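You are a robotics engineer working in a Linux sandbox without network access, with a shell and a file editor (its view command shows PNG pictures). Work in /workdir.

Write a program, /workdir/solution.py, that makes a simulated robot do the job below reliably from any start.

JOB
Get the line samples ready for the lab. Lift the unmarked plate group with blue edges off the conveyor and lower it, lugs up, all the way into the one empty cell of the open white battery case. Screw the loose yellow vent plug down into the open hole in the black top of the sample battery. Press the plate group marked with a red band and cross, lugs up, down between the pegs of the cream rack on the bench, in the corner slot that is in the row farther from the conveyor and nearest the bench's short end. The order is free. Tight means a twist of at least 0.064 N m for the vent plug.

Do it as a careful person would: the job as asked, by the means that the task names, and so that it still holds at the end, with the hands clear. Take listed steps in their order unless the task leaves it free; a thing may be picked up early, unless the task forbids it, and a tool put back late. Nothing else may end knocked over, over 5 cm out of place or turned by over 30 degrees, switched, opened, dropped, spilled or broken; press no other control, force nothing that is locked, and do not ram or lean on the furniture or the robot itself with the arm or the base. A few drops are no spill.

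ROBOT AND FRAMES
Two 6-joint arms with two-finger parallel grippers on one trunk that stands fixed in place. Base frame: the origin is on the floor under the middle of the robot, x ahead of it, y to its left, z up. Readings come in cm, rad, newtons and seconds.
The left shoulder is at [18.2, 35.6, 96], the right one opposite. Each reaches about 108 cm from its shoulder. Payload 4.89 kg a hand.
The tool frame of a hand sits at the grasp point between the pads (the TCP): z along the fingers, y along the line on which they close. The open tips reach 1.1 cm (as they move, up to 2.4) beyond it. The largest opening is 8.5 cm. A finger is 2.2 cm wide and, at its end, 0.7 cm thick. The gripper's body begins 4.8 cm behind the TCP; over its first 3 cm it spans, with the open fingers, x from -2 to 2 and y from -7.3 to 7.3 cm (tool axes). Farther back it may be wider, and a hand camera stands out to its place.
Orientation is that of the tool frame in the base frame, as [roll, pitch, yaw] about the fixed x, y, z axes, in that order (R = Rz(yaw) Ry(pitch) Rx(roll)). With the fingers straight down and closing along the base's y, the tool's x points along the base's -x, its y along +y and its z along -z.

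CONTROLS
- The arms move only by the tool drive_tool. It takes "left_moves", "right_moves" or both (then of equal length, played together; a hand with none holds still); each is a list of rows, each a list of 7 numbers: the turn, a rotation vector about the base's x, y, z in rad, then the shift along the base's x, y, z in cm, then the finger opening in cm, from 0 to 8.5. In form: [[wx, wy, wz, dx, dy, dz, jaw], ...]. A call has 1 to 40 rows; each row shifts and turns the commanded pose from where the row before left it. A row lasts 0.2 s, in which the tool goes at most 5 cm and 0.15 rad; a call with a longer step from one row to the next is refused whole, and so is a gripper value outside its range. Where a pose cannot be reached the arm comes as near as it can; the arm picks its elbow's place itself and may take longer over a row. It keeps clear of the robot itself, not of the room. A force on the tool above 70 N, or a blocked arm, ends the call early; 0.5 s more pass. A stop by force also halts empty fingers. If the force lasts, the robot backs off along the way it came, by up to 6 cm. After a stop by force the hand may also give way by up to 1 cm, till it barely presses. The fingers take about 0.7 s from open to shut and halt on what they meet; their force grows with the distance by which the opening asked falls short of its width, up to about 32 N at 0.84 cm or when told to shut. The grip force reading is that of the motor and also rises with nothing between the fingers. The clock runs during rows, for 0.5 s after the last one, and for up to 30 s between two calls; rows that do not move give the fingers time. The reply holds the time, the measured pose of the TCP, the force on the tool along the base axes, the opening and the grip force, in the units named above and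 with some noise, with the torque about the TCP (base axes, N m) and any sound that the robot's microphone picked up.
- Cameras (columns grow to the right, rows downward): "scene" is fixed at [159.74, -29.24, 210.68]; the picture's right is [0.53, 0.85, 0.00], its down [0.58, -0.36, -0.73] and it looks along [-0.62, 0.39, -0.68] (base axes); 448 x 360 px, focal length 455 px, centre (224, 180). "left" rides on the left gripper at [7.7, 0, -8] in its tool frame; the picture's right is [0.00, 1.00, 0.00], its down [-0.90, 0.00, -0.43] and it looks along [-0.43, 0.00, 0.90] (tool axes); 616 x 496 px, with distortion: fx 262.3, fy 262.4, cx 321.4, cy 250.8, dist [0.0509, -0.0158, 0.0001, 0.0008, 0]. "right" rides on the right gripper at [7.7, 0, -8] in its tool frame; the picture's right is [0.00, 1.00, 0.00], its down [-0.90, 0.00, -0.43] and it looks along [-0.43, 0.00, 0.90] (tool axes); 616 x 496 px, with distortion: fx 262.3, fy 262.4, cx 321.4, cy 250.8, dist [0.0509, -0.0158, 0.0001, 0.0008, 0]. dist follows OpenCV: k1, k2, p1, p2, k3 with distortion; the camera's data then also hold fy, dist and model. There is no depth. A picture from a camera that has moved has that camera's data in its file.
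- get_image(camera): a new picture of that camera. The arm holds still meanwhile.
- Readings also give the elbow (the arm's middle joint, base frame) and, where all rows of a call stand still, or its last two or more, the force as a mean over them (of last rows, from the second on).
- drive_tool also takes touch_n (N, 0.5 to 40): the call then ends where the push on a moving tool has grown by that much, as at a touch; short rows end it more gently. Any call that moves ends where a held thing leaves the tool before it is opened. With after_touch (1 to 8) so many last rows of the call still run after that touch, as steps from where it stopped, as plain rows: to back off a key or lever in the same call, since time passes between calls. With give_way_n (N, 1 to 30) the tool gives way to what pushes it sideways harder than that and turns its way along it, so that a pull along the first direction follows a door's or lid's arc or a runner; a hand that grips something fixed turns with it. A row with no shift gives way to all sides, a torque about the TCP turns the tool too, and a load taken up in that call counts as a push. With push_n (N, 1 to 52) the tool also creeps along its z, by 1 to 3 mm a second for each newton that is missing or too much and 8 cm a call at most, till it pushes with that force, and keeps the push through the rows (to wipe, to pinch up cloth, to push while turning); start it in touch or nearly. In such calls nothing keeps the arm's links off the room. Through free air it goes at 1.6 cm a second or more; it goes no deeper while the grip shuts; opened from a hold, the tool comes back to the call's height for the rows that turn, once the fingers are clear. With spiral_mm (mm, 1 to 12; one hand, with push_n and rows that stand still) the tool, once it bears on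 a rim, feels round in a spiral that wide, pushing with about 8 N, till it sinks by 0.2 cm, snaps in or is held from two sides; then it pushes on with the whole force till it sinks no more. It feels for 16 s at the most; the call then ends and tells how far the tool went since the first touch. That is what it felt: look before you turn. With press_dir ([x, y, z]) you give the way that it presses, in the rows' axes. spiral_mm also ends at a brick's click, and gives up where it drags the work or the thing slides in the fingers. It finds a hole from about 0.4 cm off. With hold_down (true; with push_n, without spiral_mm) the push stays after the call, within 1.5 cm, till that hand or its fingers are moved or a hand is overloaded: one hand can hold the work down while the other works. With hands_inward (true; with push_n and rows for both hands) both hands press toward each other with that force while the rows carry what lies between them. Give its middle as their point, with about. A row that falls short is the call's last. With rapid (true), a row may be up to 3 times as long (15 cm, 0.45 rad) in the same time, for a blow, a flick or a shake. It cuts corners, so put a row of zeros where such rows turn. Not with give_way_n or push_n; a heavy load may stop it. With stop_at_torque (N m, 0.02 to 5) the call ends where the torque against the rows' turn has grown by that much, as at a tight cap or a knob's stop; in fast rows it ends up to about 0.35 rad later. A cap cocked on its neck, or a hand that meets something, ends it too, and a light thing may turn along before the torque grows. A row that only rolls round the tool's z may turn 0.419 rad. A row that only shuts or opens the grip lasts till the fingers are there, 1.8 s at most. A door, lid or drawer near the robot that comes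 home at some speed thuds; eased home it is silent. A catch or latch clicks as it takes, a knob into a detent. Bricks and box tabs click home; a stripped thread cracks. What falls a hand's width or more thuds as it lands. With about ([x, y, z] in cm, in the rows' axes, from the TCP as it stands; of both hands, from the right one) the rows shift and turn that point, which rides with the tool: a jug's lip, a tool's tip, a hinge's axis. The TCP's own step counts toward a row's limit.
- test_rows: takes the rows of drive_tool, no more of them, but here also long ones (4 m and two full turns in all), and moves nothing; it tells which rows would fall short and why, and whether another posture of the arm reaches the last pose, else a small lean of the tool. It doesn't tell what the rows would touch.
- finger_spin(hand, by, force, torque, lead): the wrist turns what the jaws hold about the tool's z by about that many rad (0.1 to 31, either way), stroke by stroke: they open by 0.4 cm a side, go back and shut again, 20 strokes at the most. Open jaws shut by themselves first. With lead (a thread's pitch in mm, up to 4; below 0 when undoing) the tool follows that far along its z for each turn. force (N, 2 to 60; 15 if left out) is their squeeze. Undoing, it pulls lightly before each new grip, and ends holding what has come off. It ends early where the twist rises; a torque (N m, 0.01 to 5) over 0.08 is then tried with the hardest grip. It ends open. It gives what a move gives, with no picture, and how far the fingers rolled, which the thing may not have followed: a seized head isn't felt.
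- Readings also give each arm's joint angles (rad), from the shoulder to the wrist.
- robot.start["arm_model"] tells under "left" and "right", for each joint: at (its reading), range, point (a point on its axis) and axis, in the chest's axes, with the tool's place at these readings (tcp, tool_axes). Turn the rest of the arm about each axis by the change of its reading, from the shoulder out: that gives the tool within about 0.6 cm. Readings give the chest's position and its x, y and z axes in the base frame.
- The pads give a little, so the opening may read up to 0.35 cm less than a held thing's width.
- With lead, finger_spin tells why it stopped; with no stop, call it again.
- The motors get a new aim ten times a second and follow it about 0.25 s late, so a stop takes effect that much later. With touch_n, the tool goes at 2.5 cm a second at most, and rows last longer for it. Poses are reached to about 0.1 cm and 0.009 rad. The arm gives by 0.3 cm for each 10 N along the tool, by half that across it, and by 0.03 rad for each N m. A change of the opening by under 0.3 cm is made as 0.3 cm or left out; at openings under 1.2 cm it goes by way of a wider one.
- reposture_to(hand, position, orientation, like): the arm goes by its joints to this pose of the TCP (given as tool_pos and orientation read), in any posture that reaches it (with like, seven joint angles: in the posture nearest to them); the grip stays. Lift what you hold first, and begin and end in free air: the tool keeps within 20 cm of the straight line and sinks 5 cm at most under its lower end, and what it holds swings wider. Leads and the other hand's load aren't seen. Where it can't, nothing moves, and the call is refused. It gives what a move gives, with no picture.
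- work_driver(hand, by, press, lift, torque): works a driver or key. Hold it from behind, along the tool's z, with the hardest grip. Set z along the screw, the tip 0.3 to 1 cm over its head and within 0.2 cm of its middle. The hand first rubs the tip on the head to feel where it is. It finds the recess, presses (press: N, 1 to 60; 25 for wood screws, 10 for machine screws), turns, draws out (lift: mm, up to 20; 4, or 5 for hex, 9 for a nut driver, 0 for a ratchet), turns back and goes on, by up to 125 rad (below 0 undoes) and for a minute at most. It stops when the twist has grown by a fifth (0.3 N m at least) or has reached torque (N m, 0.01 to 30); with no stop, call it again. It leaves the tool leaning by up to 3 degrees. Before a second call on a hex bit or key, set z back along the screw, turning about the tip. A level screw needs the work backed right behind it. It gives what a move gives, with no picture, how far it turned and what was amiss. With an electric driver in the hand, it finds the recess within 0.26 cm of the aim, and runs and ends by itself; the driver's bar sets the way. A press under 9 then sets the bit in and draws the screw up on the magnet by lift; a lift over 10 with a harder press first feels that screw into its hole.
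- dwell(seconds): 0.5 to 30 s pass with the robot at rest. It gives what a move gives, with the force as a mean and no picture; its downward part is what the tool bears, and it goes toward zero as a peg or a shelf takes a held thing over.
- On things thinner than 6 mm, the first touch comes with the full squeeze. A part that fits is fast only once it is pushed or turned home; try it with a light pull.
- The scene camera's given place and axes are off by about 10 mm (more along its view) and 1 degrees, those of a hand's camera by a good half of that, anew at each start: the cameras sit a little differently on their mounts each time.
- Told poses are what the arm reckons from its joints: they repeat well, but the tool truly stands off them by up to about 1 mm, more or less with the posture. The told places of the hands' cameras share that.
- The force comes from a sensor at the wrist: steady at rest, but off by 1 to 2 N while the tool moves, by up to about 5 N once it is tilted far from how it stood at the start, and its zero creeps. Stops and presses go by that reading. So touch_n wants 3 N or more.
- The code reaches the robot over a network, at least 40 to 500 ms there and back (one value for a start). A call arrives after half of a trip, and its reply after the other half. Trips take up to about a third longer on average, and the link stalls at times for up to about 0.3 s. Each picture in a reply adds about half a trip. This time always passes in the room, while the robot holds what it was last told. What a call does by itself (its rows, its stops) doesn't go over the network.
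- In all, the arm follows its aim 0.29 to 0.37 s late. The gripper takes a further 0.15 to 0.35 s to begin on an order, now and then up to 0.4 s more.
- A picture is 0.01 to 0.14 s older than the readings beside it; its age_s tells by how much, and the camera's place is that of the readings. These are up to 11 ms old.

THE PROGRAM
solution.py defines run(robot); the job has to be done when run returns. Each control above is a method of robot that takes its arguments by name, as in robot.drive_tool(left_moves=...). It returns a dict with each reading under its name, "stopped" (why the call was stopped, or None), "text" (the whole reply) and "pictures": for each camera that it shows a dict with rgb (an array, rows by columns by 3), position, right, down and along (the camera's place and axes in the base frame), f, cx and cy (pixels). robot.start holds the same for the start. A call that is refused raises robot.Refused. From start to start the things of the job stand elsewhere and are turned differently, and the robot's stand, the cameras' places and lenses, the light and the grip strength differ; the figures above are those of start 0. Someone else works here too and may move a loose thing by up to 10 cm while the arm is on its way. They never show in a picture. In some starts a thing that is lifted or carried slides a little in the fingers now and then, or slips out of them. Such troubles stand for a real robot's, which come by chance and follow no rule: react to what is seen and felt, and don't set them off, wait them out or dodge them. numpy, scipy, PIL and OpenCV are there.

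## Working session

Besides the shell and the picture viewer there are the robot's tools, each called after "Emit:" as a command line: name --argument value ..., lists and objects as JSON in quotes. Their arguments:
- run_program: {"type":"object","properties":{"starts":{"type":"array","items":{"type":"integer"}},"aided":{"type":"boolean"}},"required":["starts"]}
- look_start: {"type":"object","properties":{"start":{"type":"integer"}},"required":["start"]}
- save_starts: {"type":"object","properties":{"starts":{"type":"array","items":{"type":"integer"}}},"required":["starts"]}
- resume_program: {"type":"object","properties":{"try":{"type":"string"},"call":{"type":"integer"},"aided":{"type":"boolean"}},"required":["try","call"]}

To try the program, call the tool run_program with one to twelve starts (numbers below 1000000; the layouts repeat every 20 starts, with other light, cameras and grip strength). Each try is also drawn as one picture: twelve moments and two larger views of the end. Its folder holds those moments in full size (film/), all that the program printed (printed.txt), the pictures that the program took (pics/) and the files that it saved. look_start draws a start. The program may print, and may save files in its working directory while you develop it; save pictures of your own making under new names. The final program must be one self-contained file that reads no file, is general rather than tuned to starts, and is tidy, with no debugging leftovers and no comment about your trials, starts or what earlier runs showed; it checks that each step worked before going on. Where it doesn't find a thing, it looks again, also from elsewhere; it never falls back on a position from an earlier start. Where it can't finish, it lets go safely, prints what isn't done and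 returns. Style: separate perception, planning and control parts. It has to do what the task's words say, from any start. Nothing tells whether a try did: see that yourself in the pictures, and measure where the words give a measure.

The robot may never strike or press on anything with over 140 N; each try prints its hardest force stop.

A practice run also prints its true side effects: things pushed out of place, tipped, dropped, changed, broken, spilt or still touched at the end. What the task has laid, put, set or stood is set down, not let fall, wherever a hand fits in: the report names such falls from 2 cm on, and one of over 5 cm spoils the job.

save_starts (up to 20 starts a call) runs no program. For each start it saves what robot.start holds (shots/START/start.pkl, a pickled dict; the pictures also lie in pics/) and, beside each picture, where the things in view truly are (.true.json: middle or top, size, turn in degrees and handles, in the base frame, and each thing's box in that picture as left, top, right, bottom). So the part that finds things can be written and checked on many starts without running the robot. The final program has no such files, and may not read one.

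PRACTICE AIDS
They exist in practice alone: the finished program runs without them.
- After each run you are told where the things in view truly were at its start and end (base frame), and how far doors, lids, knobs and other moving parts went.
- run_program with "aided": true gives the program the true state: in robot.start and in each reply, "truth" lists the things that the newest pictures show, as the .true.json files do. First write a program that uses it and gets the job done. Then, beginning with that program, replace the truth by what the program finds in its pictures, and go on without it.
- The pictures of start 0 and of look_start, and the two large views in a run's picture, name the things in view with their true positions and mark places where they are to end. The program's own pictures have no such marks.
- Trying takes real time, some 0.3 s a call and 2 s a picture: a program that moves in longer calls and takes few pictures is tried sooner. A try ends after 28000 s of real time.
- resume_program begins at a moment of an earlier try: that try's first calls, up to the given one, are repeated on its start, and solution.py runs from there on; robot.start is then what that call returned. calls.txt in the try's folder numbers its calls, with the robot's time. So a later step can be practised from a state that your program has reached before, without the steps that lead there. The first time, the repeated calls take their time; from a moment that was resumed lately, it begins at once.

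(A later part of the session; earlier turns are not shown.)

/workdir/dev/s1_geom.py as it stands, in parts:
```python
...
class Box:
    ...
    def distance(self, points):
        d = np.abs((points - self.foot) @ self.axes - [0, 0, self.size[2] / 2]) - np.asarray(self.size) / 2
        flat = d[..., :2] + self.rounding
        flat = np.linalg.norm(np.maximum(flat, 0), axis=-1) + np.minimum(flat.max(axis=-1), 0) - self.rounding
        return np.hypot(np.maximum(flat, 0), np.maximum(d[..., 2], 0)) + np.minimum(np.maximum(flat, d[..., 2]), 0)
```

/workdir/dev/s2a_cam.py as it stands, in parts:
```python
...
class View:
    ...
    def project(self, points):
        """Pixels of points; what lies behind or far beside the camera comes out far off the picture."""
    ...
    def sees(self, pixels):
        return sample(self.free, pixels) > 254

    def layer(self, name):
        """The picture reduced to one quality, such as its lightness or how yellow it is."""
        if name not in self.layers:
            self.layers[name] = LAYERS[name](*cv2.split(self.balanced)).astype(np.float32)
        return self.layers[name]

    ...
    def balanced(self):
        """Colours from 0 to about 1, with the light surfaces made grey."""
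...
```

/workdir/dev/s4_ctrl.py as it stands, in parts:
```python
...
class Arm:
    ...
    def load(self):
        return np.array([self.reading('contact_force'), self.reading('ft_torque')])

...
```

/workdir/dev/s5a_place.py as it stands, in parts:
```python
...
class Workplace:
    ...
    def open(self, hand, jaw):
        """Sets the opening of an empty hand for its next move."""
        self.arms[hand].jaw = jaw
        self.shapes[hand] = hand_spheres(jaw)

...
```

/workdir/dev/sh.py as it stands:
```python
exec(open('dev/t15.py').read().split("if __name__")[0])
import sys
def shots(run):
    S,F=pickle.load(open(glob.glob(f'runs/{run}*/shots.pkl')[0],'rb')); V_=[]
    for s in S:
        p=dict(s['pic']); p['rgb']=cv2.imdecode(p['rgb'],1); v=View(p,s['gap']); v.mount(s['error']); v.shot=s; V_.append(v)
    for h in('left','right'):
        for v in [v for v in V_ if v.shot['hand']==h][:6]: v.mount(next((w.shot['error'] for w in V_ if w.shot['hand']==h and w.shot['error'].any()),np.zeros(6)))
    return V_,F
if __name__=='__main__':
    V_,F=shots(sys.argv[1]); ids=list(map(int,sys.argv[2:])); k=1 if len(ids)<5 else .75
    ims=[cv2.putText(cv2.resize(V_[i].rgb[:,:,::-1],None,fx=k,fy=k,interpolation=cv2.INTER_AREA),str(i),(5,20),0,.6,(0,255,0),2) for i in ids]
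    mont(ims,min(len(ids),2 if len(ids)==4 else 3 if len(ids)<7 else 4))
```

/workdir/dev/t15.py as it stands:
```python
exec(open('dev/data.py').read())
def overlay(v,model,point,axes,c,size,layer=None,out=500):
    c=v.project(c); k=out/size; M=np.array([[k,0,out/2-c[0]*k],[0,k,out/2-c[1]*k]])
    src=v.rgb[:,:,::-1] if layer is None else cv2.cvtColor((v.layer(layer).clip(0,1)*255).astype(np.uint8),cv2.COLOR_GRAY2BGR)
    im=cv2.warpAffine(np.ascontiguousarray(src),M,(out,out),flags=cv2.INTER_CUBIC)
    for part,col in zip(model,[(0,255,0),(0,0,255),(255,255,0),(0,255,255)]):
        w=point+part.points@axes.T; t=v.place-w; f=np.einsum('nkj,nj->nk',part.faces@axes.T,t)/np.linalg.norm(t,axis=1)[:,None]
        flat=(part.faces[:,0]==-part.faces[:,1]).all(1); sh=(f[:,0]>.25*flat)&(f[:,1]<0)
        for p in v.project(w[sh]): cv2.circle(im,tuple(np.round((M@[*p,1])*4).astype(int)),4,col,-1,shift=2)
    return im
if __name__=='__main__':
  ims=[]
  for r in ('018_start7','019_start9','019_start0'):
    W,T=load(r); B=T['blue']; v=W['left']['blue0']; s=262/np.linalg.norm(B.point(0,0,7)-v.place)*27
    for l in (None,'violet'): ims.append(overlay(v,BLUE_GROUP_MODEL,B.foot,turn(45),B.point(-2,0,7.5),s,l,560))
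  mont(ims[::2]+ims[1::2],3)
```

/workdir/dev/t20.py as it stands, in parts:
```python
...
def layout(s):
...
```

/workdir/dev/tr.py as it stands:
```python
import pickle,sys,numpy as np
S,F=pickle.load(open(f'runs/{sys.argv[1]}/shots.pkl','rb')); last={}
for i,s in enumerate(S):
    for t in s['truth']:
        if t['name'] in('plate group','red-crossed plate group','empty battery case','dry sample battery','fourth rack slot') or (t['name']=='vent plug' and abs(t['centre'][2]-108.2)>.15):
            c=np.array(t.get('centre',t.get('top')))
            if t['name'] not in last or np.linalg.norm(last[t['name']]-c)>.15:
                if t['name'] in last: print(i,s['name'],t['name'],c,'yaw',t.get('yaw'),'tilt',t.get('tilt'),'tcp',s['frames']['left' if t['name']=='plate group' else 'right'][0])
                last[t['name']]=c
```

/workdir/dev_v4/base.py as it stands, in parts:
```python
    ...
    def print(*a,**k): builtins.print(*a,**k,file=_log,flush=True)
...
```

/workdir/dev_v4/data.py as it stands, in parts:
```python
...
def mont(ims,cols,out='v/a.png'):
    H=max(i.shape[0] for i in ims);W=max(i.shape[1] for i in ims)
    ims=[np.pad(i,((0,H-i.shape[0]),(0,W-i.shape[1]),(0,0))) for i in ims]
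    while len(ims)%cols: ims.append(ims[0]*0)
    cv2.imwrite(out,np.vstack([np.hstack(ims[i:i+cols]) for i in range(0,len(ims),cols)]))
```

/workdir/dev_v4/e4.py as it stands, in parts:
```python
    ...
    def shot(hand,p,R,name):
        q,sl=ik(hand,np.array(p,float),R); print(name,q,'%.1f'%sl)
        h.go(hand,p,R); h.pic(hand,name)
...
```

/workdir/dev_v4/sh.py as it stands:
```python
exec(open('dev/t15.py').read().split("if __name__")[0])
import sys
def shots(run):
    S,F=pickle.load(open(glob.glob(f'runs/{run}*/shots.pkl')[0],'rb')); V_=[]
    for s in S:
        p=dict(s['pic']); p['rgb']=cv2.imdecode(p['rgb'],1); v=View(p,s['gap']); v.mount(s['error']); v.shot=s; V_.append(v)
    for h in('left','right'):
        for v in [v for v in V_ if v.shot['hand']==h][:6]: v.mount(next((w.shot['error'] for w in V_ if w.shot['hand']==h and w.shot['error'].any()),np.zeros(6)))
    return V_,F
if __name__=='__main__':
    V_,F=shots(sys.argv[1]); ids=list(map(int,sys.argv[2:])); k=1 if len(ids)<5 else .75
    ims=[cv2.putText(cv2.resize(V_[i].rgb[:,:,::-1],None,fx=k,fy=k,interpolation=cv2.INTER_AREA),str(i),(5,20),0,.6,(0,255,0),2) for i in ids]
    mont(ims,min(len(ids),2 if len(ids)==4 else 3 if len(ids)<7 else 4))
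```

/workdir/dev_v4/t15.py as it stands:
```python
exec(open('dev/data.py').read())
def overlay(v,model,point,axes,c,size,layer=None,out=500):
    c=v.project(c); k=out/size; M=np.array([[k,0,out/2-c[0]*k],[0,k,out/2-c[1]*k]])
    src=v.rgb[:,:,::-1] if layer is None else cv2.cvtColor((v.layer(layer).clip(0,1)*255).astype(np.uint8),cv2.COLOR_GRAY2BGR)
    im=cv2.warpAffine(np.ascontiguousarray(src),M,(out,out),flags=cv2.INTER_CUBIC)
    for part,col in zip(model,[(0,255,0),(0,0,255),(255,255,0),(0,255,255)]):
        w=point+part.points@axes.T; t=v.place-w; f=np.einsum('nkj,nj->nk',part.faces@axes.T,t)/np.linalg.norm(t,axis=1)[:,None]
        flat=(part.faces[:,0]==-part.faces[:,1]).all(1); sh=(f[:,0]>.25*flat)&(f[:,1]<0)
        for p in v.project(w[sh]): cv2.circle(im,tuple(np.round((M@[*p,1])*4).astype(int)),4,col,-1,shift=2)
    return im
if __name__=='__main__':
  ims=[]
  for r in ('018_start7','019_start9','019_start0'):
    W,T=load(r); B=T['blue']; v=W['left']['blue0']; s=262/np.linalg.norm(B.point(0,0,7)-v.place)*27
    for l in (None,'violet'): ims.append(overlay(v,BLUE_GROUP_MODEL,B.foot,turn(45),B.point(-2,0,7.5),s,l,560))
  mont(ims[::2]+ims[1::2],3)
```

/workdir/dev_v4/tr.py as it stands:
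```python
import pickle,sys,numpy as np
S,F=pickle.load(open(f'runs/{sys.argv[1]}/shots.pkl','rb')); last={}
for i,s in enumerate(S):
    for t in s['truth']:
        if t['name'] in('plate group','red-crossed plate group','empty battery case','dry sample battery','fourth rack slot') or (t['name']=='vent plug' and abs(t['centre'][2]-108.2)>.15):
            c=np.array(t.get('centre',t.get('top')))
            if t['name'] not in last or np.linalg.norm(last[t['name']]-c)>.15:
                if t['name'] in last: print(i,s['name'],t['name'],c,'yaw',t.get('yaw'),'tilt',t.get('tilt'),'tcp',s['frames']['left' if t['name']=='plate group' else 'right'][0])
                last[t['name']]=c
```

Emit:
run_program --starts '[21,24,29,31,35,36,37,47]' --aided true

```text
start 21: the program ran to its end; ended at 384 s after 147 calls; force stops 0; side effects: none; picture: runs/028_start21/film.png
truly, at the start (base frame, cm): plate group middle [107.5, 54.1, 99.5], turned 45.0 degrees; dry sample battery middle [70.9, -23.1, 99.6], turned 89.0 degrees; red-crossed plate group middle [43.6, -1.7, 97.5], turned 45.0 degrees; fourth rack slot top [82.7, -1.4, 90.8], turned 45.0 degrees; vent plug middle [59.5, -25.1, 108.2], turned 89.0 degrees; vent plug middle [64.1, -25.2, 108.2], turned 89.0 degrees; vent plug middle [68.6, -25.3, 108.2], turned 89.0 degrees; vent plug middle [73.2, -25.4, 108.2], turned 89.0 degrees; white plate group middle [61.7, 6.6, 97.9], turned 135.0 degrees; vent plug middle [62.9, -5.0, 90.8], turned 45.0 degrees
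truly, at the end (base frame, cm): plate group middle [71.3, 16.3, 97.9], turned -45.0 degrees; dry sample battery middle [70.9, -23.1, 99.6], turned 89.0 degrees; red-crossed plate group middle [82.7, -1.5, 98.3], turned 45.0 degrees; fourth rack slot top [82.7, -1.4, 90.8], turned 45.0 degrees; vent plug middle [59.5, -25.1, 108.2], turned 89.0 degrees; vent plug middle [64.1, -25.2, 108.2], turned 89.0 degrees; vent plug middle [68.6, -25.3, 108.2], turned 89.0 degrees; vent plug middle [73.2, -25.4, 108.2], turned 89.0 degrees
truly, parts that move: tamper foot slides from 0 (shut) to 28 (open) mm: -0 at the start, -0 to -0 on the way, -0 at the end; slat belt slides from 0 (shut) to 520 (open) mm: -0 at the start, -0 to -0 on the way, -0 at the end
The job is done.

start 24: the program ran to its end; ended at 360 s after 150 calls; force stops 0; side effects: none; picture: runs/028_start24/film.png
truly, at the start (base frame, cm): plate group middle [107.5, 54.1, 99.5], turned 45.0 degrees; dry sample battery middle [81.3, -21.9, 99.6], turned 44.0 degrees; red-crossed plate group middle [42.1, 4.5, 97.5], turned 45.0 degrees; fourth rack slot top [82.7, -1.4, 90.8], turned 45.0 degrees; vent plug middle [71.8, -15.3, 108.2], turned 44.0 degrees; vent plug middle [75.0, -18.6, 108.2], turned 44.0 degrees
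truly, at the end (base frame, cm): plate group middle [69.9, 22.5, 97.9], turned -45.0 degrees; dry sample battery middle [81.3, -21.9, 99.6], turned 44.0 degrees; red-crossed plate group middle [82.7, -1.5, 98.3], turned -135.0 degrees; fourth rack slot top [82.7, -1.4, 90.8], turned 45.0 degrees
truly, parts that move: tamper foot slides from 0 (shut) to 28 (open) mm: -0 at the start, -0 to -0 on the way, -0 at the end; slat belt slides from 0 (shut) to 520 (open) mm: -0 at the start, -0 to -0 on the way, -0 at the end; top bench drawer slides from 0 (shut) to 380 (open) mm: 0 at the start, 0 to 0 on the way, 0 at the end
The job is done.

start 29: the program ran to its end; ended at 365 s after 159 calls; force stops 0; side effects: none; picture: runs/028_start29/film.png
truly, at the start (base frame, cm): plate group middle [111.0, 50.6, 99.5], turned 45.0 degrees; dry sample battery middle [76.9, -25.9, 99.6], turned 54.0 degrees; red-crossed plate group middle [46.7, -5.7, 97.5], turned 45.0 degrees; fourth rack slot top [86.3, -5.0, 90.8], turned 45.0 degrees; vent plug middle [66.4, -21.0, 108.2], turned 54.0 degrees; vent plug middle [70.1, -23.7, 108.2], turned 54.0 degrees
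truly, at the end (base frame, cm): plate group middle [74.3, 12.2, 97.9], turned -45.0 degrees; dry sample battery middle [76.9, -25.9, 99.6], turned 54.0 degrees; red-crossed plate group middle [86.1, -5.1, 98.3], turned 45.0 degrees; fourth rack slot top [86.3, -5.0, 90.8], turned 45.0 degrees; vent plug middle [66.4, -21.0, 108.2], turned 54.0 degrees; vent plug middle [70.1, -23.7, 108.2], turned 54.0 degrees; vent plug middle [73.8, -26.4, 108.2], turned 54.0 degrees
truly, parts that move: tamper foot slides from 0 (shut) to 28 (open) mm: -0 at the start, -0 to -0 on the way, -0 at the end; slat belt slides from 0 (shut) to 520 (open) mm: -0 at the start, -0 to -0 on the way, 0 at the end; top bench drawer slides from 0 (shut) to 380 (open) mm: 0 at the start, 0 to 0 on the way, 0 at the end
The job is done.

start 31: the program ran to its end; ended at 356 s after 149 calls; force stops 0; side effects: none; picture: runs/028_start31/film.png
truly, at the start (base frame, cm): plate group middle [107.5, 54.1, 99.5], turned 45.0 degrees; dry sample battery middle [82.9, -34.9, 99.6], turned -136.0 degrees; red-crossed plate group middle [43.7, -1.6, 97.5], turned 45.0 degrees; fourth rack slot top [82.7, -1.4, 90.8], turned 45.0 degrees
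truly, at the end (base frame, cm): plate group middle [71.4, 16.4, 97.9], turned -45.0 degrees; dry sample battery middle [82.9, -34.9, 99.6], turned -136.0 degrees; red-crossed plate group middle [82.6, -1.4, 98.3], turned 45.0 degrees; fourth rack slot top [82.7, -1.4, 90.8], turned 45.0 degrees
truly, parts that move: tamper foot slides from 0 (shut) to 28 (open) mm: -0 at the start, -0 to -0 on the way, -0 at the end; slat belt slides from 0 (shut) to 520 (open) mm: -0 at the start, -0 to -0 on the way, 0 at the end; top bench drawer slides from 0 (shut) to 380 (open) mm: 0 at the start, 0 to 0 on the way, 0 at the end
The job is done.

start 35: the program ran to its end; ended at 546 s after 211 calls; force stops 0; side effects: none; picture: runs/028_start35/film.png
truly, at the start (base frame, cm): plate group middle [107.5, 54.1, 99.5], turned 45.0 degrees; dry sample battery middle [71.1, -24.3, 99.6], turned 156.0 degrees; red-crossed plate group middle [42.2, -3.0, 97.5], turned 45.0 degrees; fourth rack slot top [82.7, -1.4, 90.8], turned 45.0 degrees; white plate group middle [60.4, 5.2, 97.9], turned 135.0 degrees; vent plug middle [72.2, -27.3, 108.2], turned 156.0 degrees; vent plug middle [70.3, -31.5, 108.2], turned 156.0 degrees; vent plug middle [74.1, -23.2, 108.2], turned 156.0 degrees
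truly, at the end (base frame, cm): plate group middle [69.9, 14.9, 97.9], turned -45.0 degrees; dry sample battery middle [71.1, -24.3, 99.6], turned 156.0 degrees; red-crossed plate group middle [82.6, -1.4, 98.3], turned -134.0 degrees; fourth rack slot top [82.7, -1.4, 90.8], turned 45.0 degrees; vent plug middle [68.5, -35.6, 108.2], turned 156.0 degrees; vent plug middle [70.3, -31.5, 108.2], turned 156.0 degrees; vent plug middle [72.2, -27.3, 108.2], turned 156.0 degrees
truly, parts that move: tamper foot slides from 0 (shut) to 28 (open) mm: -0 at the start, -0 to -0 on the way, -0 at the end; slat belt slides from 0 (shut) to 520 (open) mm: -0 at the start, -0 to -0 on the way, -0 at the end
Trying to press the red-marked plate group into the rack: the red-marked plate group does not show in the hand as it should.
Trying to press the red-marked plate group into the rack: the group does not show at the bottom of its slot.
The job is done.

start 36: the program ran to its end; ended at 928 s after 370 calls; force stops 0; side effects: none; picture: runs/028_start36/film.png
truly, at the start (base frame, cm): plate group middle [107.5, 54.1, 99.5], turned 45.0 degrees; dry sample battery middle [87.4, -33.3, 99.6], turned 39.0 degrees; red-crossed plate group middle [48.5, 3.2, 97.5], turned 45.0 degrees; fourth rack slot top [82.7, -1.4, 90.8], turned 45.0 degrees
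truly, at the end (base frame, cm): plate group middle [76.2, 21.1, 97.9], turned -46.0 degrees; dry sample battery middle [87.4, -33.3, 99.6], turned 39.0 degrees; red-crossed plate group middle [82.6, -1.5, 98.3], turned 45.0 degrees; fourth rack slot top [82.7, -1.4, 90.8], turned 45.0 degrees
truly, parts that move: tamper foot slides from 0 (shut) to 28 (open) mm: -0 at the start, -0 to -0 on the way, -0 at the end; slat belt slides from 0 (shut) to 520 (open) mm: -0 at the start, -0 to -0 on the way, 0 at the end; top bench drawer slides from 0 (shut) to 380 (open) mm: 0 at the start, 0 to 0 on the way, 0 at the end; middle bench drawer slides from 0 (shut) to 380 (open) mm: 0 at the start, 0 to 0 on the way, 0 at the end
Trying to screw the vent plug into the sample battery: the loose vent plug was not found.
Trying to screw the vent plug into the sample battery: the loose vent plug was not found.
Trying to screw the vent plug into the sample battery: the loose vent plug was not found.
Trying to screw the vent plug into the sample battery: the loose vent plug was not found.
The job is done.

start 37: the program ran to its end; ended at 454 s after 171 calls; force stops 0; side effects: none; picture: runs/028_start37/film.png
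truly, at the start (base frame, cm): plate group middle [104.0, 57.7, 99.5], turned 45.0 degrees; dry sample battery middle [66.6, -22.1, 99.6], turned -134.0 degrees; red-crossed plate group middle [44.5, 2.2, 97.5], turned 45.0 degrees; fourth rack slot top [79.2, 2.1, 90.8], turned 45.0 degrees; vent plug middle [63.2, -15.8, 108.2], turned -134.0 degrees; vent plug middle [66.5, -18.9, 108.2], turned -134.0 degrees; vent plug middle [69.8, -22.1, 108.2], turned -134.0 degrees; vent plug middle [59.4, -1.4, 90.8], turned 45.0 degrees; vent plug middle [73.1, -25.2, 108.2], turned -134.0 degrees; white plate group middle [62.7, 10.5, 97.9], turned 135.0 degrees
truly, at the end (base frame, cm): plate group middle [72.1, 20.1, 97.9], turned -45.0 degrees; dry sample battery middle [66.6, -22.1, 99.6], turned -134.0 degrees; red-crossed plate group middle [79.2, 2.1, 98.3], turned 46.0 degrees; fourth rack slot top [79.2, 2.1, 90.8], turned 45.0 degrees; vent plug middle [63.2, -15.8, 108.2], turned -134.0 degrees; vent plug middle [59.9, -12.6, 108.2], turned 52.0 degrees; vent plug middle [66.5, -18.9, 108.2], turned -134.0 degrees; vent plug middle [69.8, -22.1, 108.2], turned -134.0 degrees; vent plug middle [73.1, -25.2, 108.2], turned -134.0 degrees
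truly, parts that move: tamper foot slides from 0 (shut) to 28 (open) mm: -0 at the start, -0 to -0 on the way, -0 at the end; slat belt slides from 0 (shut) to 520 (open) mm: -0 at the start, -0 to -0 on the way, -0 at the end; top bench drawer slides from 0 (shut) to 380 (open) mm: 0 at the start, 0 to 0 on the way, 0 at the end
Trying to press the red-marked plate group into the rack: the right hand stopped in row 4 (right hand): the held thing left the tool; the commanded pose is now the measured one.
The job is done.

start 47: the program ran to its end; ended at 406 s after 165 calls; force stops 0; side effects: none; picture: runs/028_start47/film.png
truly, at the start (base frame, cm): plate group middle [111.0, 50.6, 99.5], turned 45.0 degrees; dry sample battery middle [89.9, -45.8, 99.6], turned -140.0 degrees; red-crossed plate group middle [51.6, -5.0, 97.5], turned 45.0 degrees; fourth rack slot top [86.3, -5.0, 90.8], turned 45.0 degrees; vent plug middle [66.5, -8.5, 90.8], turned 45.0 degrees; vent plug middle [87.3, -39.2, 108.2], turned -140.0 degrees; white plate group middle [69.8, 3.3, 97.9], turned 135.0 degrees
truly, at the end (base frame, cm): plate group middle [79.4, 13.1, 97.9], turned -45.0 degrees; dry sample battery middle [89.9, -45.8, 99.6], turned -140.0 degrees; red-crossed plate group middle [86.1, -5.0, 98.3], turned 46.0 degrees; fourth rack slot top [86.3, -5.0, 90.8], turned 45.0 degrees
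truly, parts that move: tamper foot slides from 0 (shut) to 28 (open) mm: -0 at the start, -0 to -0 on the way, -0 at the end; slat belt slides from 0 (shut) to 520 (open) mm: -0 at the start, -0 to -0 on the way, -0 at the end; top bench drawer slides from 0 (shut) to 380 (open) mm: 0 at the start, 0 to 0 on the way, 0 at the end
The job is done.
```

```bash
cd /workdir && echo 35; grep "measure_hold\|PRINT\|check" runs/028_start35/log.txt | sed 's/  */ /g' | cut -c1-170; python dev/tr.py 028_start35; echo 36; grep -v "^#" runs/028_start36/log.txt | grep "vent plug\|PRINT" | sed 's/  */ /g' | cut -c1-170 | head -24; echo 37; grep -B3 "left the tool" runs/028_start37/log.txt | sed 's/  */ /g' | cut -c1-130; python dev/tr.py 028_start37
```

```text
35
 fit measure_hold/<genexpr> [25] [77.48 3.14 99.42] -134.5 pitch -1.5 moved [ 0.41 -0.03 -0.27] 0.49/0.04/18 ERR red-cross [ 0.2 -0.04 -0.24] 0.5 tilt 0
 fit measure_hold/<genexpr> [25] [76.74 2.25 97.63] -134.5 pitch -3.0 moved [ 1.51 0.06 -1.13] 0.32/0.29/51 ERR red-cross [ 1.06 0.05 -2.09] 0.5 tilt 0
 fit measure_hold/<genexpr> [25] [79.19 4.79 99.33] -134.5 pitch 8.7 moved [-2.19 0.03 1.33] 0.39/0.32/168 ERR red-cross [-0.76 0.02 -0.53] 0.5 tilt 0
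 fit measure_hold/<genexpr> [25] [77.36 2.84 97.78] -134.5 pitch 0.2 moved [0.71 0.09 1.11] 0.28/0.20/81 ERR red-cross [ 0.75 0.09 -1.87] 0.5 tilt 0
PRINT Trying to press the red-marked plate group into the rack: the red-marked plate group does not show in the hand as it should.
 fit measure_hold/<genexpr> [29] [78.03 3.41 99.25] -134.6 pitch 1.2 moved [-0.19 0.23 -0.37] 0.42/0.37/35 ERR red-cross [-0.07 0.22 -0.41] 0.4 tilt 0
 fit measure_hold/<genexpr> [29] [76.87 2.33 98.88] -134.6 pitch -4.7 moved [1.4 0.17 0.16] 0.46/0.45/36 ERR red-cross [ 0.66 0.16 -0.85] 0.4 tilt 0
 fit measure_hold/<genexpr> [29] [76.17 1.81 97.66] -134.6 pitch -5.8 moved [ 2.24 0.03 -0.18] 0.33/0.28/51 ERR red-cross [ 1.23 0.02 -2.16] 0.4 tilt 0
 fit measure_hold/<genexpr> [29] [77.58 3.4 96.36] -134.6 pitch 5.5 moved [ 0.14 -0.08 -0.24] 0.35/0.21/185 
 fit check [30, 31] [82.28 -2.32 88.85] 45.4 pitch -0.0 moved [-0.89 -0.29 -1.95] 0.18/0.11/314 
PRINT Trying to press the red-marked plate group into the rack: the group does not show at the bottom of its slot.
 fit measure_hold/<genexpr> [40] [77.59 3.25 99.43] 45.3 pitch 0.4 moved [-0.15 -0.08 -0.17] 0.74/0.33/210 ERR red-cross [-0.06 -0.09 -0.33] -0.7 tilt 0
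 fit measure_hold/<genexpr> [40] [77.59 3.25 99.43] 45.3 pitch 0.4 moved [-0.15 -0.08 0.83] 0.74/0.34/210 ERR red-cross [-0.06 -0.09 -0.33] -0.7 tilt 0
 fit measure_hold/<genexpr> [40] [77.59 3.25 97.59] 45.3 pitch 0.4 moved [-0.15 -0.08 -0. ] 0.58/0.01/217 ERR red-cross [-0.05 -0.09 -2.16] -0.7 tilt 0
 fit measure_hold/<genexpr> [40] [77.6 3.25 97.66] 45.3 pitch 0.1 moved [-0.15 -0.09 1.07] 0.58/0.01/217 ERR red-cross [-0.09 -0.09 -2.09] -0.7 tilt 0
 fit check [41, 42] [82.64 -1.33 90.68] 45.4 pitch -0.0 moved [ 0.06 0.15 -0.12] 0.69/0.53/314 ERR red-cross [ 0.07 0.02 -0.07] -0.6 tilt 0
 fit measure_hold/<genexpr> [48, 49, 50] [ 69.93 14.57 109.83] -45.1 pitch -0.3 moved [ 0.1 -0.08 -0.26] 0.73/0.69/339 ERR plate gro [ 0. -0.11 -0.32] -0.1 tilt 0
 fit measure_hold/<genexpr> [48, 49, 50] [ 69.93 14.57 109.83] -45.1 pitch -0.3 moved [ 0.1 -0.09 0.74] 0.73/0.69/339 ERR plate gro [-0. -0.12 -0.32] -0.1 tilt 0
 fit measure_hold/<genexpr> [48, 49, 50] [ 69.92 14.57 109.6 ] -45.1 pitch -0.3 moved [ 0.1 -0.1 1.5] 0.63/0.59/337 ERR plate gro [-0.01 -0.12 -0.55] -0.1 tilt 0
 fit measure_hold/<genexpr> [48, 49, 50] [ 69.92 14.57 108.2 ] -45.1 pitch -0.3 moved [ 0.1 -0.1 1.1] 0.58/0.52/342 ERR plate gro [-0.01 -0.12 -1.95] -0.1 tilt 0
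#210 542 r check/feel_top/shift [ 72.87 11.54 110.42] 45/9.9 F [-0.3 0.6 0.7] T [-0.07 -0.03 -0.03] g 0.0 32.6 
PRINT The job is done.
17 work/bring vent plug [ 77.8 -14.8 111.7] yaw 38.0 tilt 0 tcp [ 77.69 -15.03 113.69]
25 work/cross_pegs red-crossed plate group [ 77.8   3.4 107.2] yaw 45.0 tilt 0 tcp [ 77.98   3.59 110.68]
26 work/locate/look red-crossed plate group [42.2 -3.1 97.5] yaw 45.0 tilt 0 tcp [ 42.04  -2.9  114.57]
29 work/cross_pegs red-crossed plate group [ 77.7   3.4 107.2] yaw 45.0 tilt 0 tcp [ 77.93   3.65 110.61]
30 check/look red-crossed plate group [ 81.7  -2.1 100.1] yaw 45.0 tilt 23 tcp [ 77.68  -1.27 114.37]
40 work/cross_pegs red-crossed plate group [ 77.6   3.4 107.3] yaw -134.0 tilt 0 tcp [ 77.5    3.3  111.59]
41 check/look red-crossed plate group [82.6 -1.4 98.3] yaw -134.0 tilt 0 tcp [ 77.71  -1.33 114.45]
48 work/line_up/look plate group [ 70.1  14.7 117.7] yaw -45.0 tilt 0 tcp [ 69.21  15.61 122.75]
51 cell_is_empty/locate/look plate group [69.9 14.9 97.9] yaw -45.0 tilt 0 tcp [ 69.96  11.58 121.4 ]
36
 fit <genexpr>/fit [0, 1, 2, 3, 4, 5] [62.91 -5.11 90. ] 0.0 pitch -0.0 moved [0.41 0.14 0. ] 0.60/0.59/96 ERR vent plug [ 0.01 -0.11 0. ] -45.0 tilt 0
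 fit <genexpr>/fit [14, 15, 16, 17, 18, 19] [ 79.3 -26.98 106.15] 0.0 pitch -0.0 moved [ 1.3 -0.98 -0.25] 0.00/0.00/0 ERR vent plug [ 0.8 -1.18 -1.25] -39.0 tilt 0
 fit <genexpr>/fit [20, 21, 22, 23, 24, 25] [62.91 -5.11 90. ] 0.0 pitch -0.0 moved [0.41 0.39 0. ] 0.59/0.58/120 ERR vent plug [ 0.01 -0.11 0. ] -45.0 tilt 0
 fit <genexpr>/fit [20, 21, 22, 23, 24, 25] [ 78.33 -27.3 106.4 ] 0.0 pitch -0.0 moved [ 0.33 -1.3 0. ] 0.00/0.00/0 ERR vent plug [-0.17 -1.5 -1. ] -39.0 tilt 0
 fit <genexpr>/fit [26, 27, 28, 29, 30, 31] [ 78. -26. 106.4] 0.0 pitch -0.0 moved [0. 0. 0.] 0.00/0.00/0 ERR vent plug [-0.5 -0.2 -1. ] -39.0 tilt 0
 fit <genexpr>/fit [32, 33, 34, 35, 36, 37] [62.85 -5.13 90. ] 0.0 pitch -0.0 moved [0.35 0.37 0. ] 0.65/0.65/96 ERR vent plug [-0.05 -0.13 0. ] -45.0 tilt 0
 fit <genexpr>/fit [32, 33, 34, 35, 36, 37] [ 78. -26. 106.4] 0.0 pitch -0.0 moved [0. 0. 0.] 0.00/0.00/0 ERR vent plug [-0.5 -0.2 -1. ] -39.0 tilt 0
 fit <genexpr>/fit [32, 33, 34, 35, 36, 37] [ 81. -29.5 106.4] 0.0 pitch -0.0 moved [0. 0. 0.] 0.00/0.00/0 ERR vent plug [-0.4 -0.1 -1. ] -39.0 tilt 0
PRINT Trying to screw the vent plug into the sample battery: the loose vent plug was not found.
 fit <genexpr>/fit [40, 41, 42, 43, 44] [ 78.49 -25.99 107.85] 0.0 pitch -0.0 moved [ 0.24 -0.24 1.45] 0.48/0.44/38 ERR vent plug [-0.01 -0.19 0.45] -39.0 tilt 0
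 fit <genexpr>/fit [45, 46, 47, 48, 49, 50] [ 78.73 -25.92 107.35] 0.0 pitch -0.0 moved [0.73 0.08 0.95] 0.42/0.40/47 ERR vent plug [ 0.23 -0.12 -0.05] -39.0 tilt 0
 fit <genexpr>/fit [51, 52, 53, 54, 55, 56] [62.89 -5.13 90. ] 0.0 pitch -0.0 moved [0.39 0.37 0. ] 0.64/0.64/120 ERR vent plug [-0.01 -0.13 0. ] -45.0 tilt 0
 fit <genexpr>/fit [51, 52, 53, 54, 55, 56] [ 78. -26. 106.4] 0.0 pitch -0.0 moved [0. 0. 0.] 0.00/0.00/0 ERR vent plug [-0.5 -0.2 -1. ] -39.0 tilt 0
PRINT Trying to screw the vent plug into the sample battery: the loose vent plug was not found.
 fit <genexpr>/fit [65, 66, 67, 68, 69, 70] [62.87 -5.13 90. ] 0.0 pitch -0.0 moved [0.37 0.37 0. ] 0.63/0.62/96 ERR vent plug [-0.03 -0.13 0. ] -45.0 tilt 0
 fit <genexpr>/fit [65, 66, 67, 68, 69, 70] [ 81. -29.75 106.4 ] 0.0 pitch -0.0 moved [0. 0. 0.] 0.00/0.00/0 ERR vent plug [-0.4 -0.35 -1. ] -39.0 tilt 0
 fit <genexpr>/fit [65, 66, 67, 68, 69, 70] [ 78. -26. 106.4] 0.0 pitch -0.0 moved [0. 0. 0.] 0.00/0.00/0 ERR vent plug [-0.5 -0.2 -1. ] -39.0 tilt 0
 fit <genexpr>/fit [71, 72, 73, 74, 75] [ 78.45 -25.99 107.95] 0.0 pitch -0.0 moved [ 0.2 -0.24 1.55] 0.49/0.45/38 ERR vent plug [-0.05 -0.19 0.55] -39.0 tilt 0
 fit <genexpr>/fit [76, 77, 78, 79, 80, 81] [ 78.61 -25.9 107.59] 0.0 pitch -0.0 moved [0.61 0.1 1.19] 0.46/0.43/44 ERR vent plug [ 0.11 -0.1 0.19] -39.0 tilt 0
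 fit <genexpr>/fit [82, 83, 84, 85, 86, 87] [62.89 -5.11 90. ] 0.0 pitch -0.0 moved [0.39 0.39 0. ] 0.63/0.63/120 ERR vent plug [-0.01 -0.11 0. ] -45.0 tilt 0
 fit <genexpr>/fit [82, 83, 84, 85, 86, 87] [ 78. -26. 106.4] 0.0 pitch -0.0 moved [0. 0. 0.] 0.00/0.00/0 ERR vent plug [-0.5 -0.2 -1. ] -39.0 tilt 0
PRINT Trying to screw the vent plug into the sample battery: the loose vent plug was not found.
 fit <genexpr>/fit [90, 91, 92, 93, 94, 95] [ 78. -26. 106.4] 0.0 pitch -0.0 moved [0. 0. 0.] 0.00/0.00/0 ERR vent plug [-0.5 -0.2 -1. ] -39.0 tilt 0
 fit <genexpr>/fit [96, 97, 98, 99, 100, 101] [62.85 -5.09 90. ] 0.0 pitch -0.0 moved [0.35 0.41 0. ] 0.63/0.63/96 ERR vent plug [-0.05 -0.09 0. ] -45.0 tilt 0
37
#83 211 r work/take/grip [ 44.67 2.38 101.05] 45/20.1 F [-0.4 0.6 3.7] T [-0.54 0.62 -0.01] g 3.94 32.3 
#84 214 r work/lift/move [ 44.69 2.39 110.52] 45/20.1 F [ -0.2 1.3 -12.1] T [-0.15 -0.05 -0.03] g 3.94 32.2 
#85 219 r go/reach/move [ 44.73 2.39 115.02] 45/20.1 F [ -0.5 1.4 -11.9] T [-0.16 -0.1 -0.05] g 3.94 31.9 
#86 221 r go/reach/move [ 52.48 1.59 118.1 ] 45/19.8 F [0.6 1.8 0.6] T [-0.27 0.09 -0.02] g 0.0 19.1 stopped in row 4 (right hand)
PRINT Trying to press the red-marked plate group into the rack: the right hand stopped in row 4 (right hand): the held thing left 
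17 work/bring vent plug [ 59.9 -12.6 111.9] yaw -38.0 tilt 0 tcp [ 59.93 -12.6  113.45]
25 recover/trace/look red-crossed plate group [45.4 -0.3 97.5] yaw 43.0 tilt 0 tcp [ 51.31   0.6  128.29]
33 work/cross_pegs red-crossed plate group [ 74.1   7.1 104.4] yaw 45.0 tilt 0 tcp [ 74.32   7.29 110.58]
34 check/look red-crossed plate group [79.2  2.1 98.3] yaw 46.0 tilt 0 tcp [ 75.94   2.05 114.85]
41 work/line_up/look plate group [ 72.3  19.8 117.3] yaw -45.0 tilt 0 tcp [ 71.39  20.71 122.85]
44 cell_is_empty/locate/look plate group [72.1 20.1 97.9] yaw -45.0 tilt 0 tcp [ 72.46  16.87 121.36]
```

```bash
cd /workdir && cat > dev/t33.py <<'E'
exec(open('dev/sh.py').read().split("if __name__=='__main__':\n    V_")[0])
V_,F=shots('028_start36'); ims=[]
for i in (0,1,2):
    v=V_[i]; c=v.project(np.array([62.9,-5,91.])).astype(int); 
    y=(v.layer('yellow')*255).astype(np.uint8)
    ims+=[cv2.resize(v.rgb[:,:,::-1],None,fx=.65,fy=.65),cv2.resize(cv2.cvtColor(y,8),None,fx=.65,fy=.65)]
    print(c,v.rgb[c[1],c[0]],v.balanced[c[1],c[0]],v.layer('yellow')[c[1],c[0]])
mont(ims[::2]+ims[1::2],3)
E
python dev/t33.py
```

```text
[392 232] [255 255 182] [0.99 1.07 0.81] 0.016217679
[251 266] [242 245 163] [0.98 1.06 0.75] 0.14005664
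[339 169] [244 237 118] [0.96 1.   0.53] 0.6199236
```

View /workdir/v/a.png

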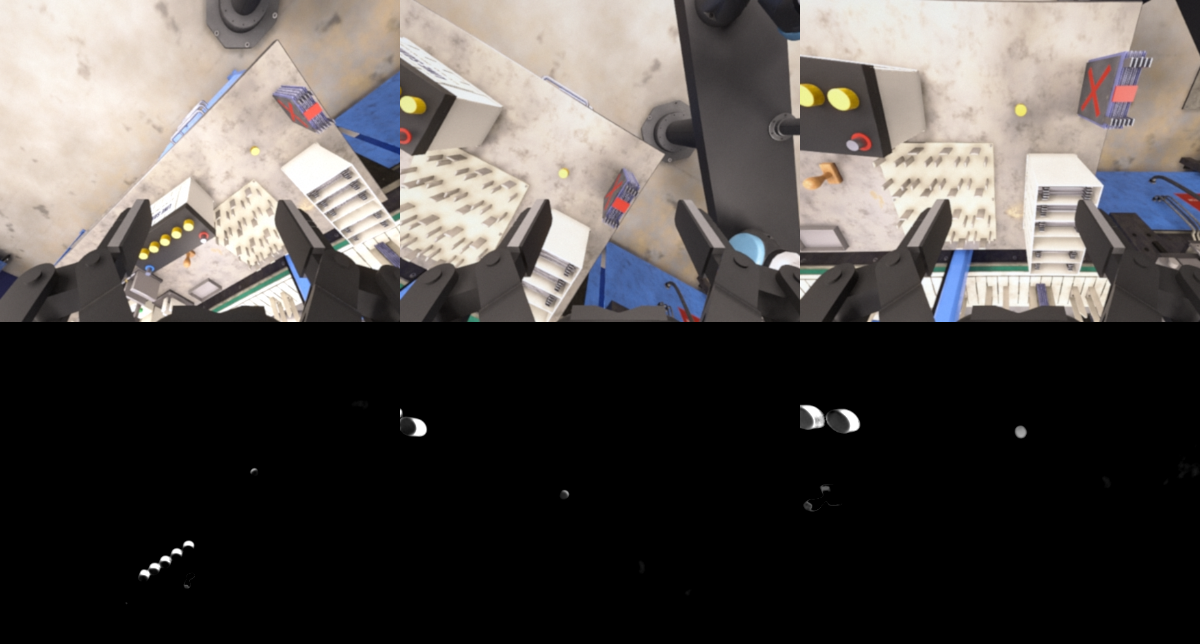

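```bash
cd /workdir && cat > dev/t34.py <<'E'
exec(open('dev/sh.py').read().split("if __name__=='__main__':\n    V_")[0])
exec(open('dev/t20.py').read().split("if __name__")[0].split('\n',1)[1])
out={}
for r in sorted(glob.glob('runs/02[378]_*')):
    s=int(r.split('start')[1])
    if s in out: continue
    V_,F=shots(r[5:]+'/../'+r[5:]) if 0 else shots(r[5:]+'/.'); L=layout(s%20); P=L['plug'].foot
    vs=[v for v in V_[:17] if v.shot['hand']=='right']; top=[];bg=[];rk=[]
    for v in vs:
        def col(pts):
            px=v.project(pts); ok=v.sees(px)
            for b in (L['bat'],L['case'],L['red']): ok&=b.distance((pts[:,None]+(v.place-pts)[:,None]*np.linspace(0,1,30)[:,None]).reshape(-1,3)).reshape(len(pts),-1).min(1)>.8
            px=px[ok].round().astype(int); return v.balanced[px[:,1],px[:,0]]
        top+=list(col(P+np.array([[0,0,1.6]])))
        g=np.array([[x,y,0] for x in np.arange(-9,9,.7) for y in np.arange(-9,9,.7) if np.hypot(x,y)>4]); bg+=list(col(P+g))
        rk+=list(col(L['rack'].foot+g*1.2+[0,0,.8]))
    out[s]=tuple(map(np.array,(top,bg,rk)))
pickle.dump(out,open('v/ycol.pkl','wb'))
E
python dev/t34.py; cat > dev/t35.py <<'E'
import pickle,numpy as np
np.set_printoptions(precision=2,suppress=True,linewidth=200)
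o=pickle.load(open('v/ycol.pkl','rb'))
old=lambda r,g,b:(np.minimum(r,1.15*g)-b-4*np.maximum(.86*r-g,0))/(r+.1)
new=lambda r,g,b:(np.minimum(1.1*r,g)-b-1.5*np.maximum(r-g,0))/(r+.1)
for s,(t,bg,rk) in sorted(o.items()):
    k=old(*t.T).argmin()
    print(s,t[k],np.median(bg,0),np.median(rk,0),*['| top %.2f..%.2f bg %.2f rack %.2f'%(f(*t.T).min(),f(*t.T).max(),np.percentile(f(*bg.T),99.5),np.percentile(f(*rk.T),99.5)) for f in(old,new)])
E
python dev/t35.py
```

```text
Traceback (most recent call last):
  File "/workdir/dev/t34.py", line 7, in <module>
    V_,F=shots(r[5:]+'/../'+r[5:]) if 0 else shots(r[5:]+'/.'); L=layout(s%20); P=L['plug'].foot
                                             ~~~~~^^^^^^^^^^^^
  File "<string>", line 4, in shots
IndexError: list index out of range
Traceback (most recent call last):
  File "/workdir/dev/t35.py", line 3, in <module>
    o=pickle.load(open('v/ycol.pkl','rb'))
                  ~~~~^^^^^^^^^^^^^^^^^^^
FileNotFoundError: [Errno 2] No such file or directory: 'v/ycol.pkl'
```

```bash
cd /workdir && sed -i "s#glob.glob(f'runs/{run}\*/shots.pkl')\[0\]#(glob.glob(f'runs/{run}/shots.pkl')+glob.glob(f'runs/{run}*/shots.pkl'))[0]#" dev/sh.py && sed -i "s#shots(r\[5:\]+'/../'+r\[5:\]) if 0 else shots(r\[5:\]+'/.')#shots(r[5:])#" dev/t34.py && python dev/t34.py && python dev/t35.py
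```

```text
0 [1.12 1.14 0.65] [0.86 0.86 0.86] [0.92 0.92 0.89] | top 0.38..0.66 bg 0.03 rack 0.09 | top 0.40..0.48 bg 0.01 rack 0.05
1 [1.2  1.11 0.5 ] [0.84 0.84 0.84] [0.94 0.94 0.9 ] | top 0.54..0.66 bg 0.03 rack 0.07 | top 0.36..0.45 bg 0.01 rack 0.05
2 [1.08 1.05 0.46] [0.81 0.81 0.81] [0.88 0.88 0.85] | top 0.52..0.67 bg 0.05 rack 0.08 | top 0.43..0.49 bg 0.02 rack 0.05
3 [1.1  1.08 0.55] [0.83 0.83 0.83] [0.87 0.88 0.85] | top 0.45..0.66 bg 0.04 rack 0.09 | top 0.40..0.48 bg 0.02 rack 0.05
4 [1.02 1.07 0.5 ] [0.79 0.79 0.8 ] [0.92 0.92 0.88] | top 0.47..0.70 bg 0.04 rack 0.08 | top 0.49..0.57 bg 0.02 rack 0.05
5 [0.93 1.06 0.57] [0.8 0.8 0.8] [0.84 0.85 0.81] | top 0.34..0.56 bg 0.02 rack 0.11 | top 0.43..0.63 bg 0.01 rack 0.05
6 [1.08 1.13 0.57] [0.82 0.82 0.82] [0.91 0.92 0.88] | top 0.43..0.67 bg 0.03 rack 0.08 | top 0.45..0.56 bg 0.02 rack 0.05
7 [0.97 1.07 0.67] [0.84 0.84 0.85] [0.88 0.89 0.86] | top 0.29..0.46 bg 0.04 rack 0.09 | top 0.38..0.47 bg 0.01 rack 0.05
8 [1.18 1.09 0.41] [0.73 0.73 0.73] [0.83 0.84 0.81] | top 0.60..0.70 bg 0.05 rack 0.09 | top 0.42..0.53 bg 0.03 rack 0.06
11 [0.96 1.06 0.48] [0.78 0.78 0.78] [0.89 0.89 0.85] | top 0.45..0.72 bg 0.05 rack 0.10 | top 0.44..0.57 bg 0.03 rack 0.05
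12 [1.11 1.05 0.39] [0.78 0.78 0.79] [0.88 0.88 0.85] | top 0.60..0.70 bg 0.05 rack 0.10 | top 0.43..0.51 bg 0.03 rack 0.05
13 [0.93 0.98 0.58] [0.8  0.79 0.79] [0.89 0.9  0.86] | top 0.34..0.63 bg 0.04 rack 0.11 | top 0.39..0.48 bg 0.03 rack 0.05
14 [1.   1.07 0.55] [0.83 0.83 0.83] [0.92 0.92 0.88] | top 0.41..0.65 bg 0.03 rack 0.09 | top 0.41..0.50 bg 0.02 rack 0.05
15 [1.11 1.03 0.42] [0.77 0.76 0.76] [0.88 0.88 0.84] | top 0.57..0.68 bg 0.04 rack 0.11 | top 0.38..0.45 bg 0.02 rack 0.05
16 [1.1  1.05 0.43] [0.76 0.75 0.76] [0.86 0.86 0.83] | top 0.56..0.73 bg 0.04 rack 0.10 | top 0.42..0.49 bg 0.02 rack 0.05
17 [1.06 1.   0.4 ] [0.73 0.73 0.73] [0.92 0.92 0.88] | top 0.57..0.69 bg 0.06 rack 0.10 | top 0.35..0.46 bg 0.03 rack 0.06
18 [1.26 1.13 0.37] [0.82 0.82 0.83] [0.94 0.94 0.9 ] | top 0.66..0.72 bg 0.04 rack 0.07 | top 0.39..0.46 bg 0.02 rack 0.05
19 [1.06 1.07 0.62] [0.85 0.85 0.85] [0.95 0.95 0.91] | top 0.38..0.63 bg 0.03 rack 0.08 | top 0.38..0.49 bg 0.02 rack 0.05
21 [1.   0.89 0.41] [0.77 0.76 0.77] [0.92 0.92 0.88] | top 0.53..0.69 bg 0.03 rack 0.08 | top 0.29..0.44 bg 0.02 rack 0.06
24 [0.96 1.04 0.46] [0.76 0.76 0.77] [0.89 0.89 0.85] | top 0.48..0.72 bg 0.04 rack 0.11 | top 0.45..0.61 bg 0.02 rack 0.06
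29 [1.   1.04 0.41] [0.75 0.75 0.75] [0.88 0.88 0.84] | top 0.54..0.68 bg 0.04 rack 0.09 | top 0.33..0.57 bg 0.02 rack 0.05
31 [1.08 1.08 0.53] [0.8 0.8 0.8] [0.92 0.92 0.88] | top 0.46..0.72 bg 0.04 rack 0.09 | top 0.36..0.54 bg 0.02 rack 0.05
35 [1.25 1.12 0.43] [0.85 0.85 0.85] [0.99 0.99 0.94] | top 0.61..0.69 bg 0.03 rack 0.06 | top 0.36..0.46 bg 0.02 rack 0.05
36 [0.99 1.07 0.8 ] [0.88 0.88 0.88] [0.94 0.96 0.93] | top 0.17..0.41 bg 0.04 rack 0.10 | top 0.24..0.44 bg 0.02 rack 0.05
37 [0.92 0.82 0.31] [0.75 0.74 0.74] [0.92 0.92 0.88] | top 0.60..0.69 bg 0.05 rack 0.08 | top 0.34..0.45 bg 0.02 rack 0.05
47 [1.09 1.04 0.41] [0.78 0.78 0.78] [0.86 0.86 0.82] | top 0.57..0.74 bg 0.06 rack 0.08 | top 0.45..0.51 bg 0.03 rack 0.05
```

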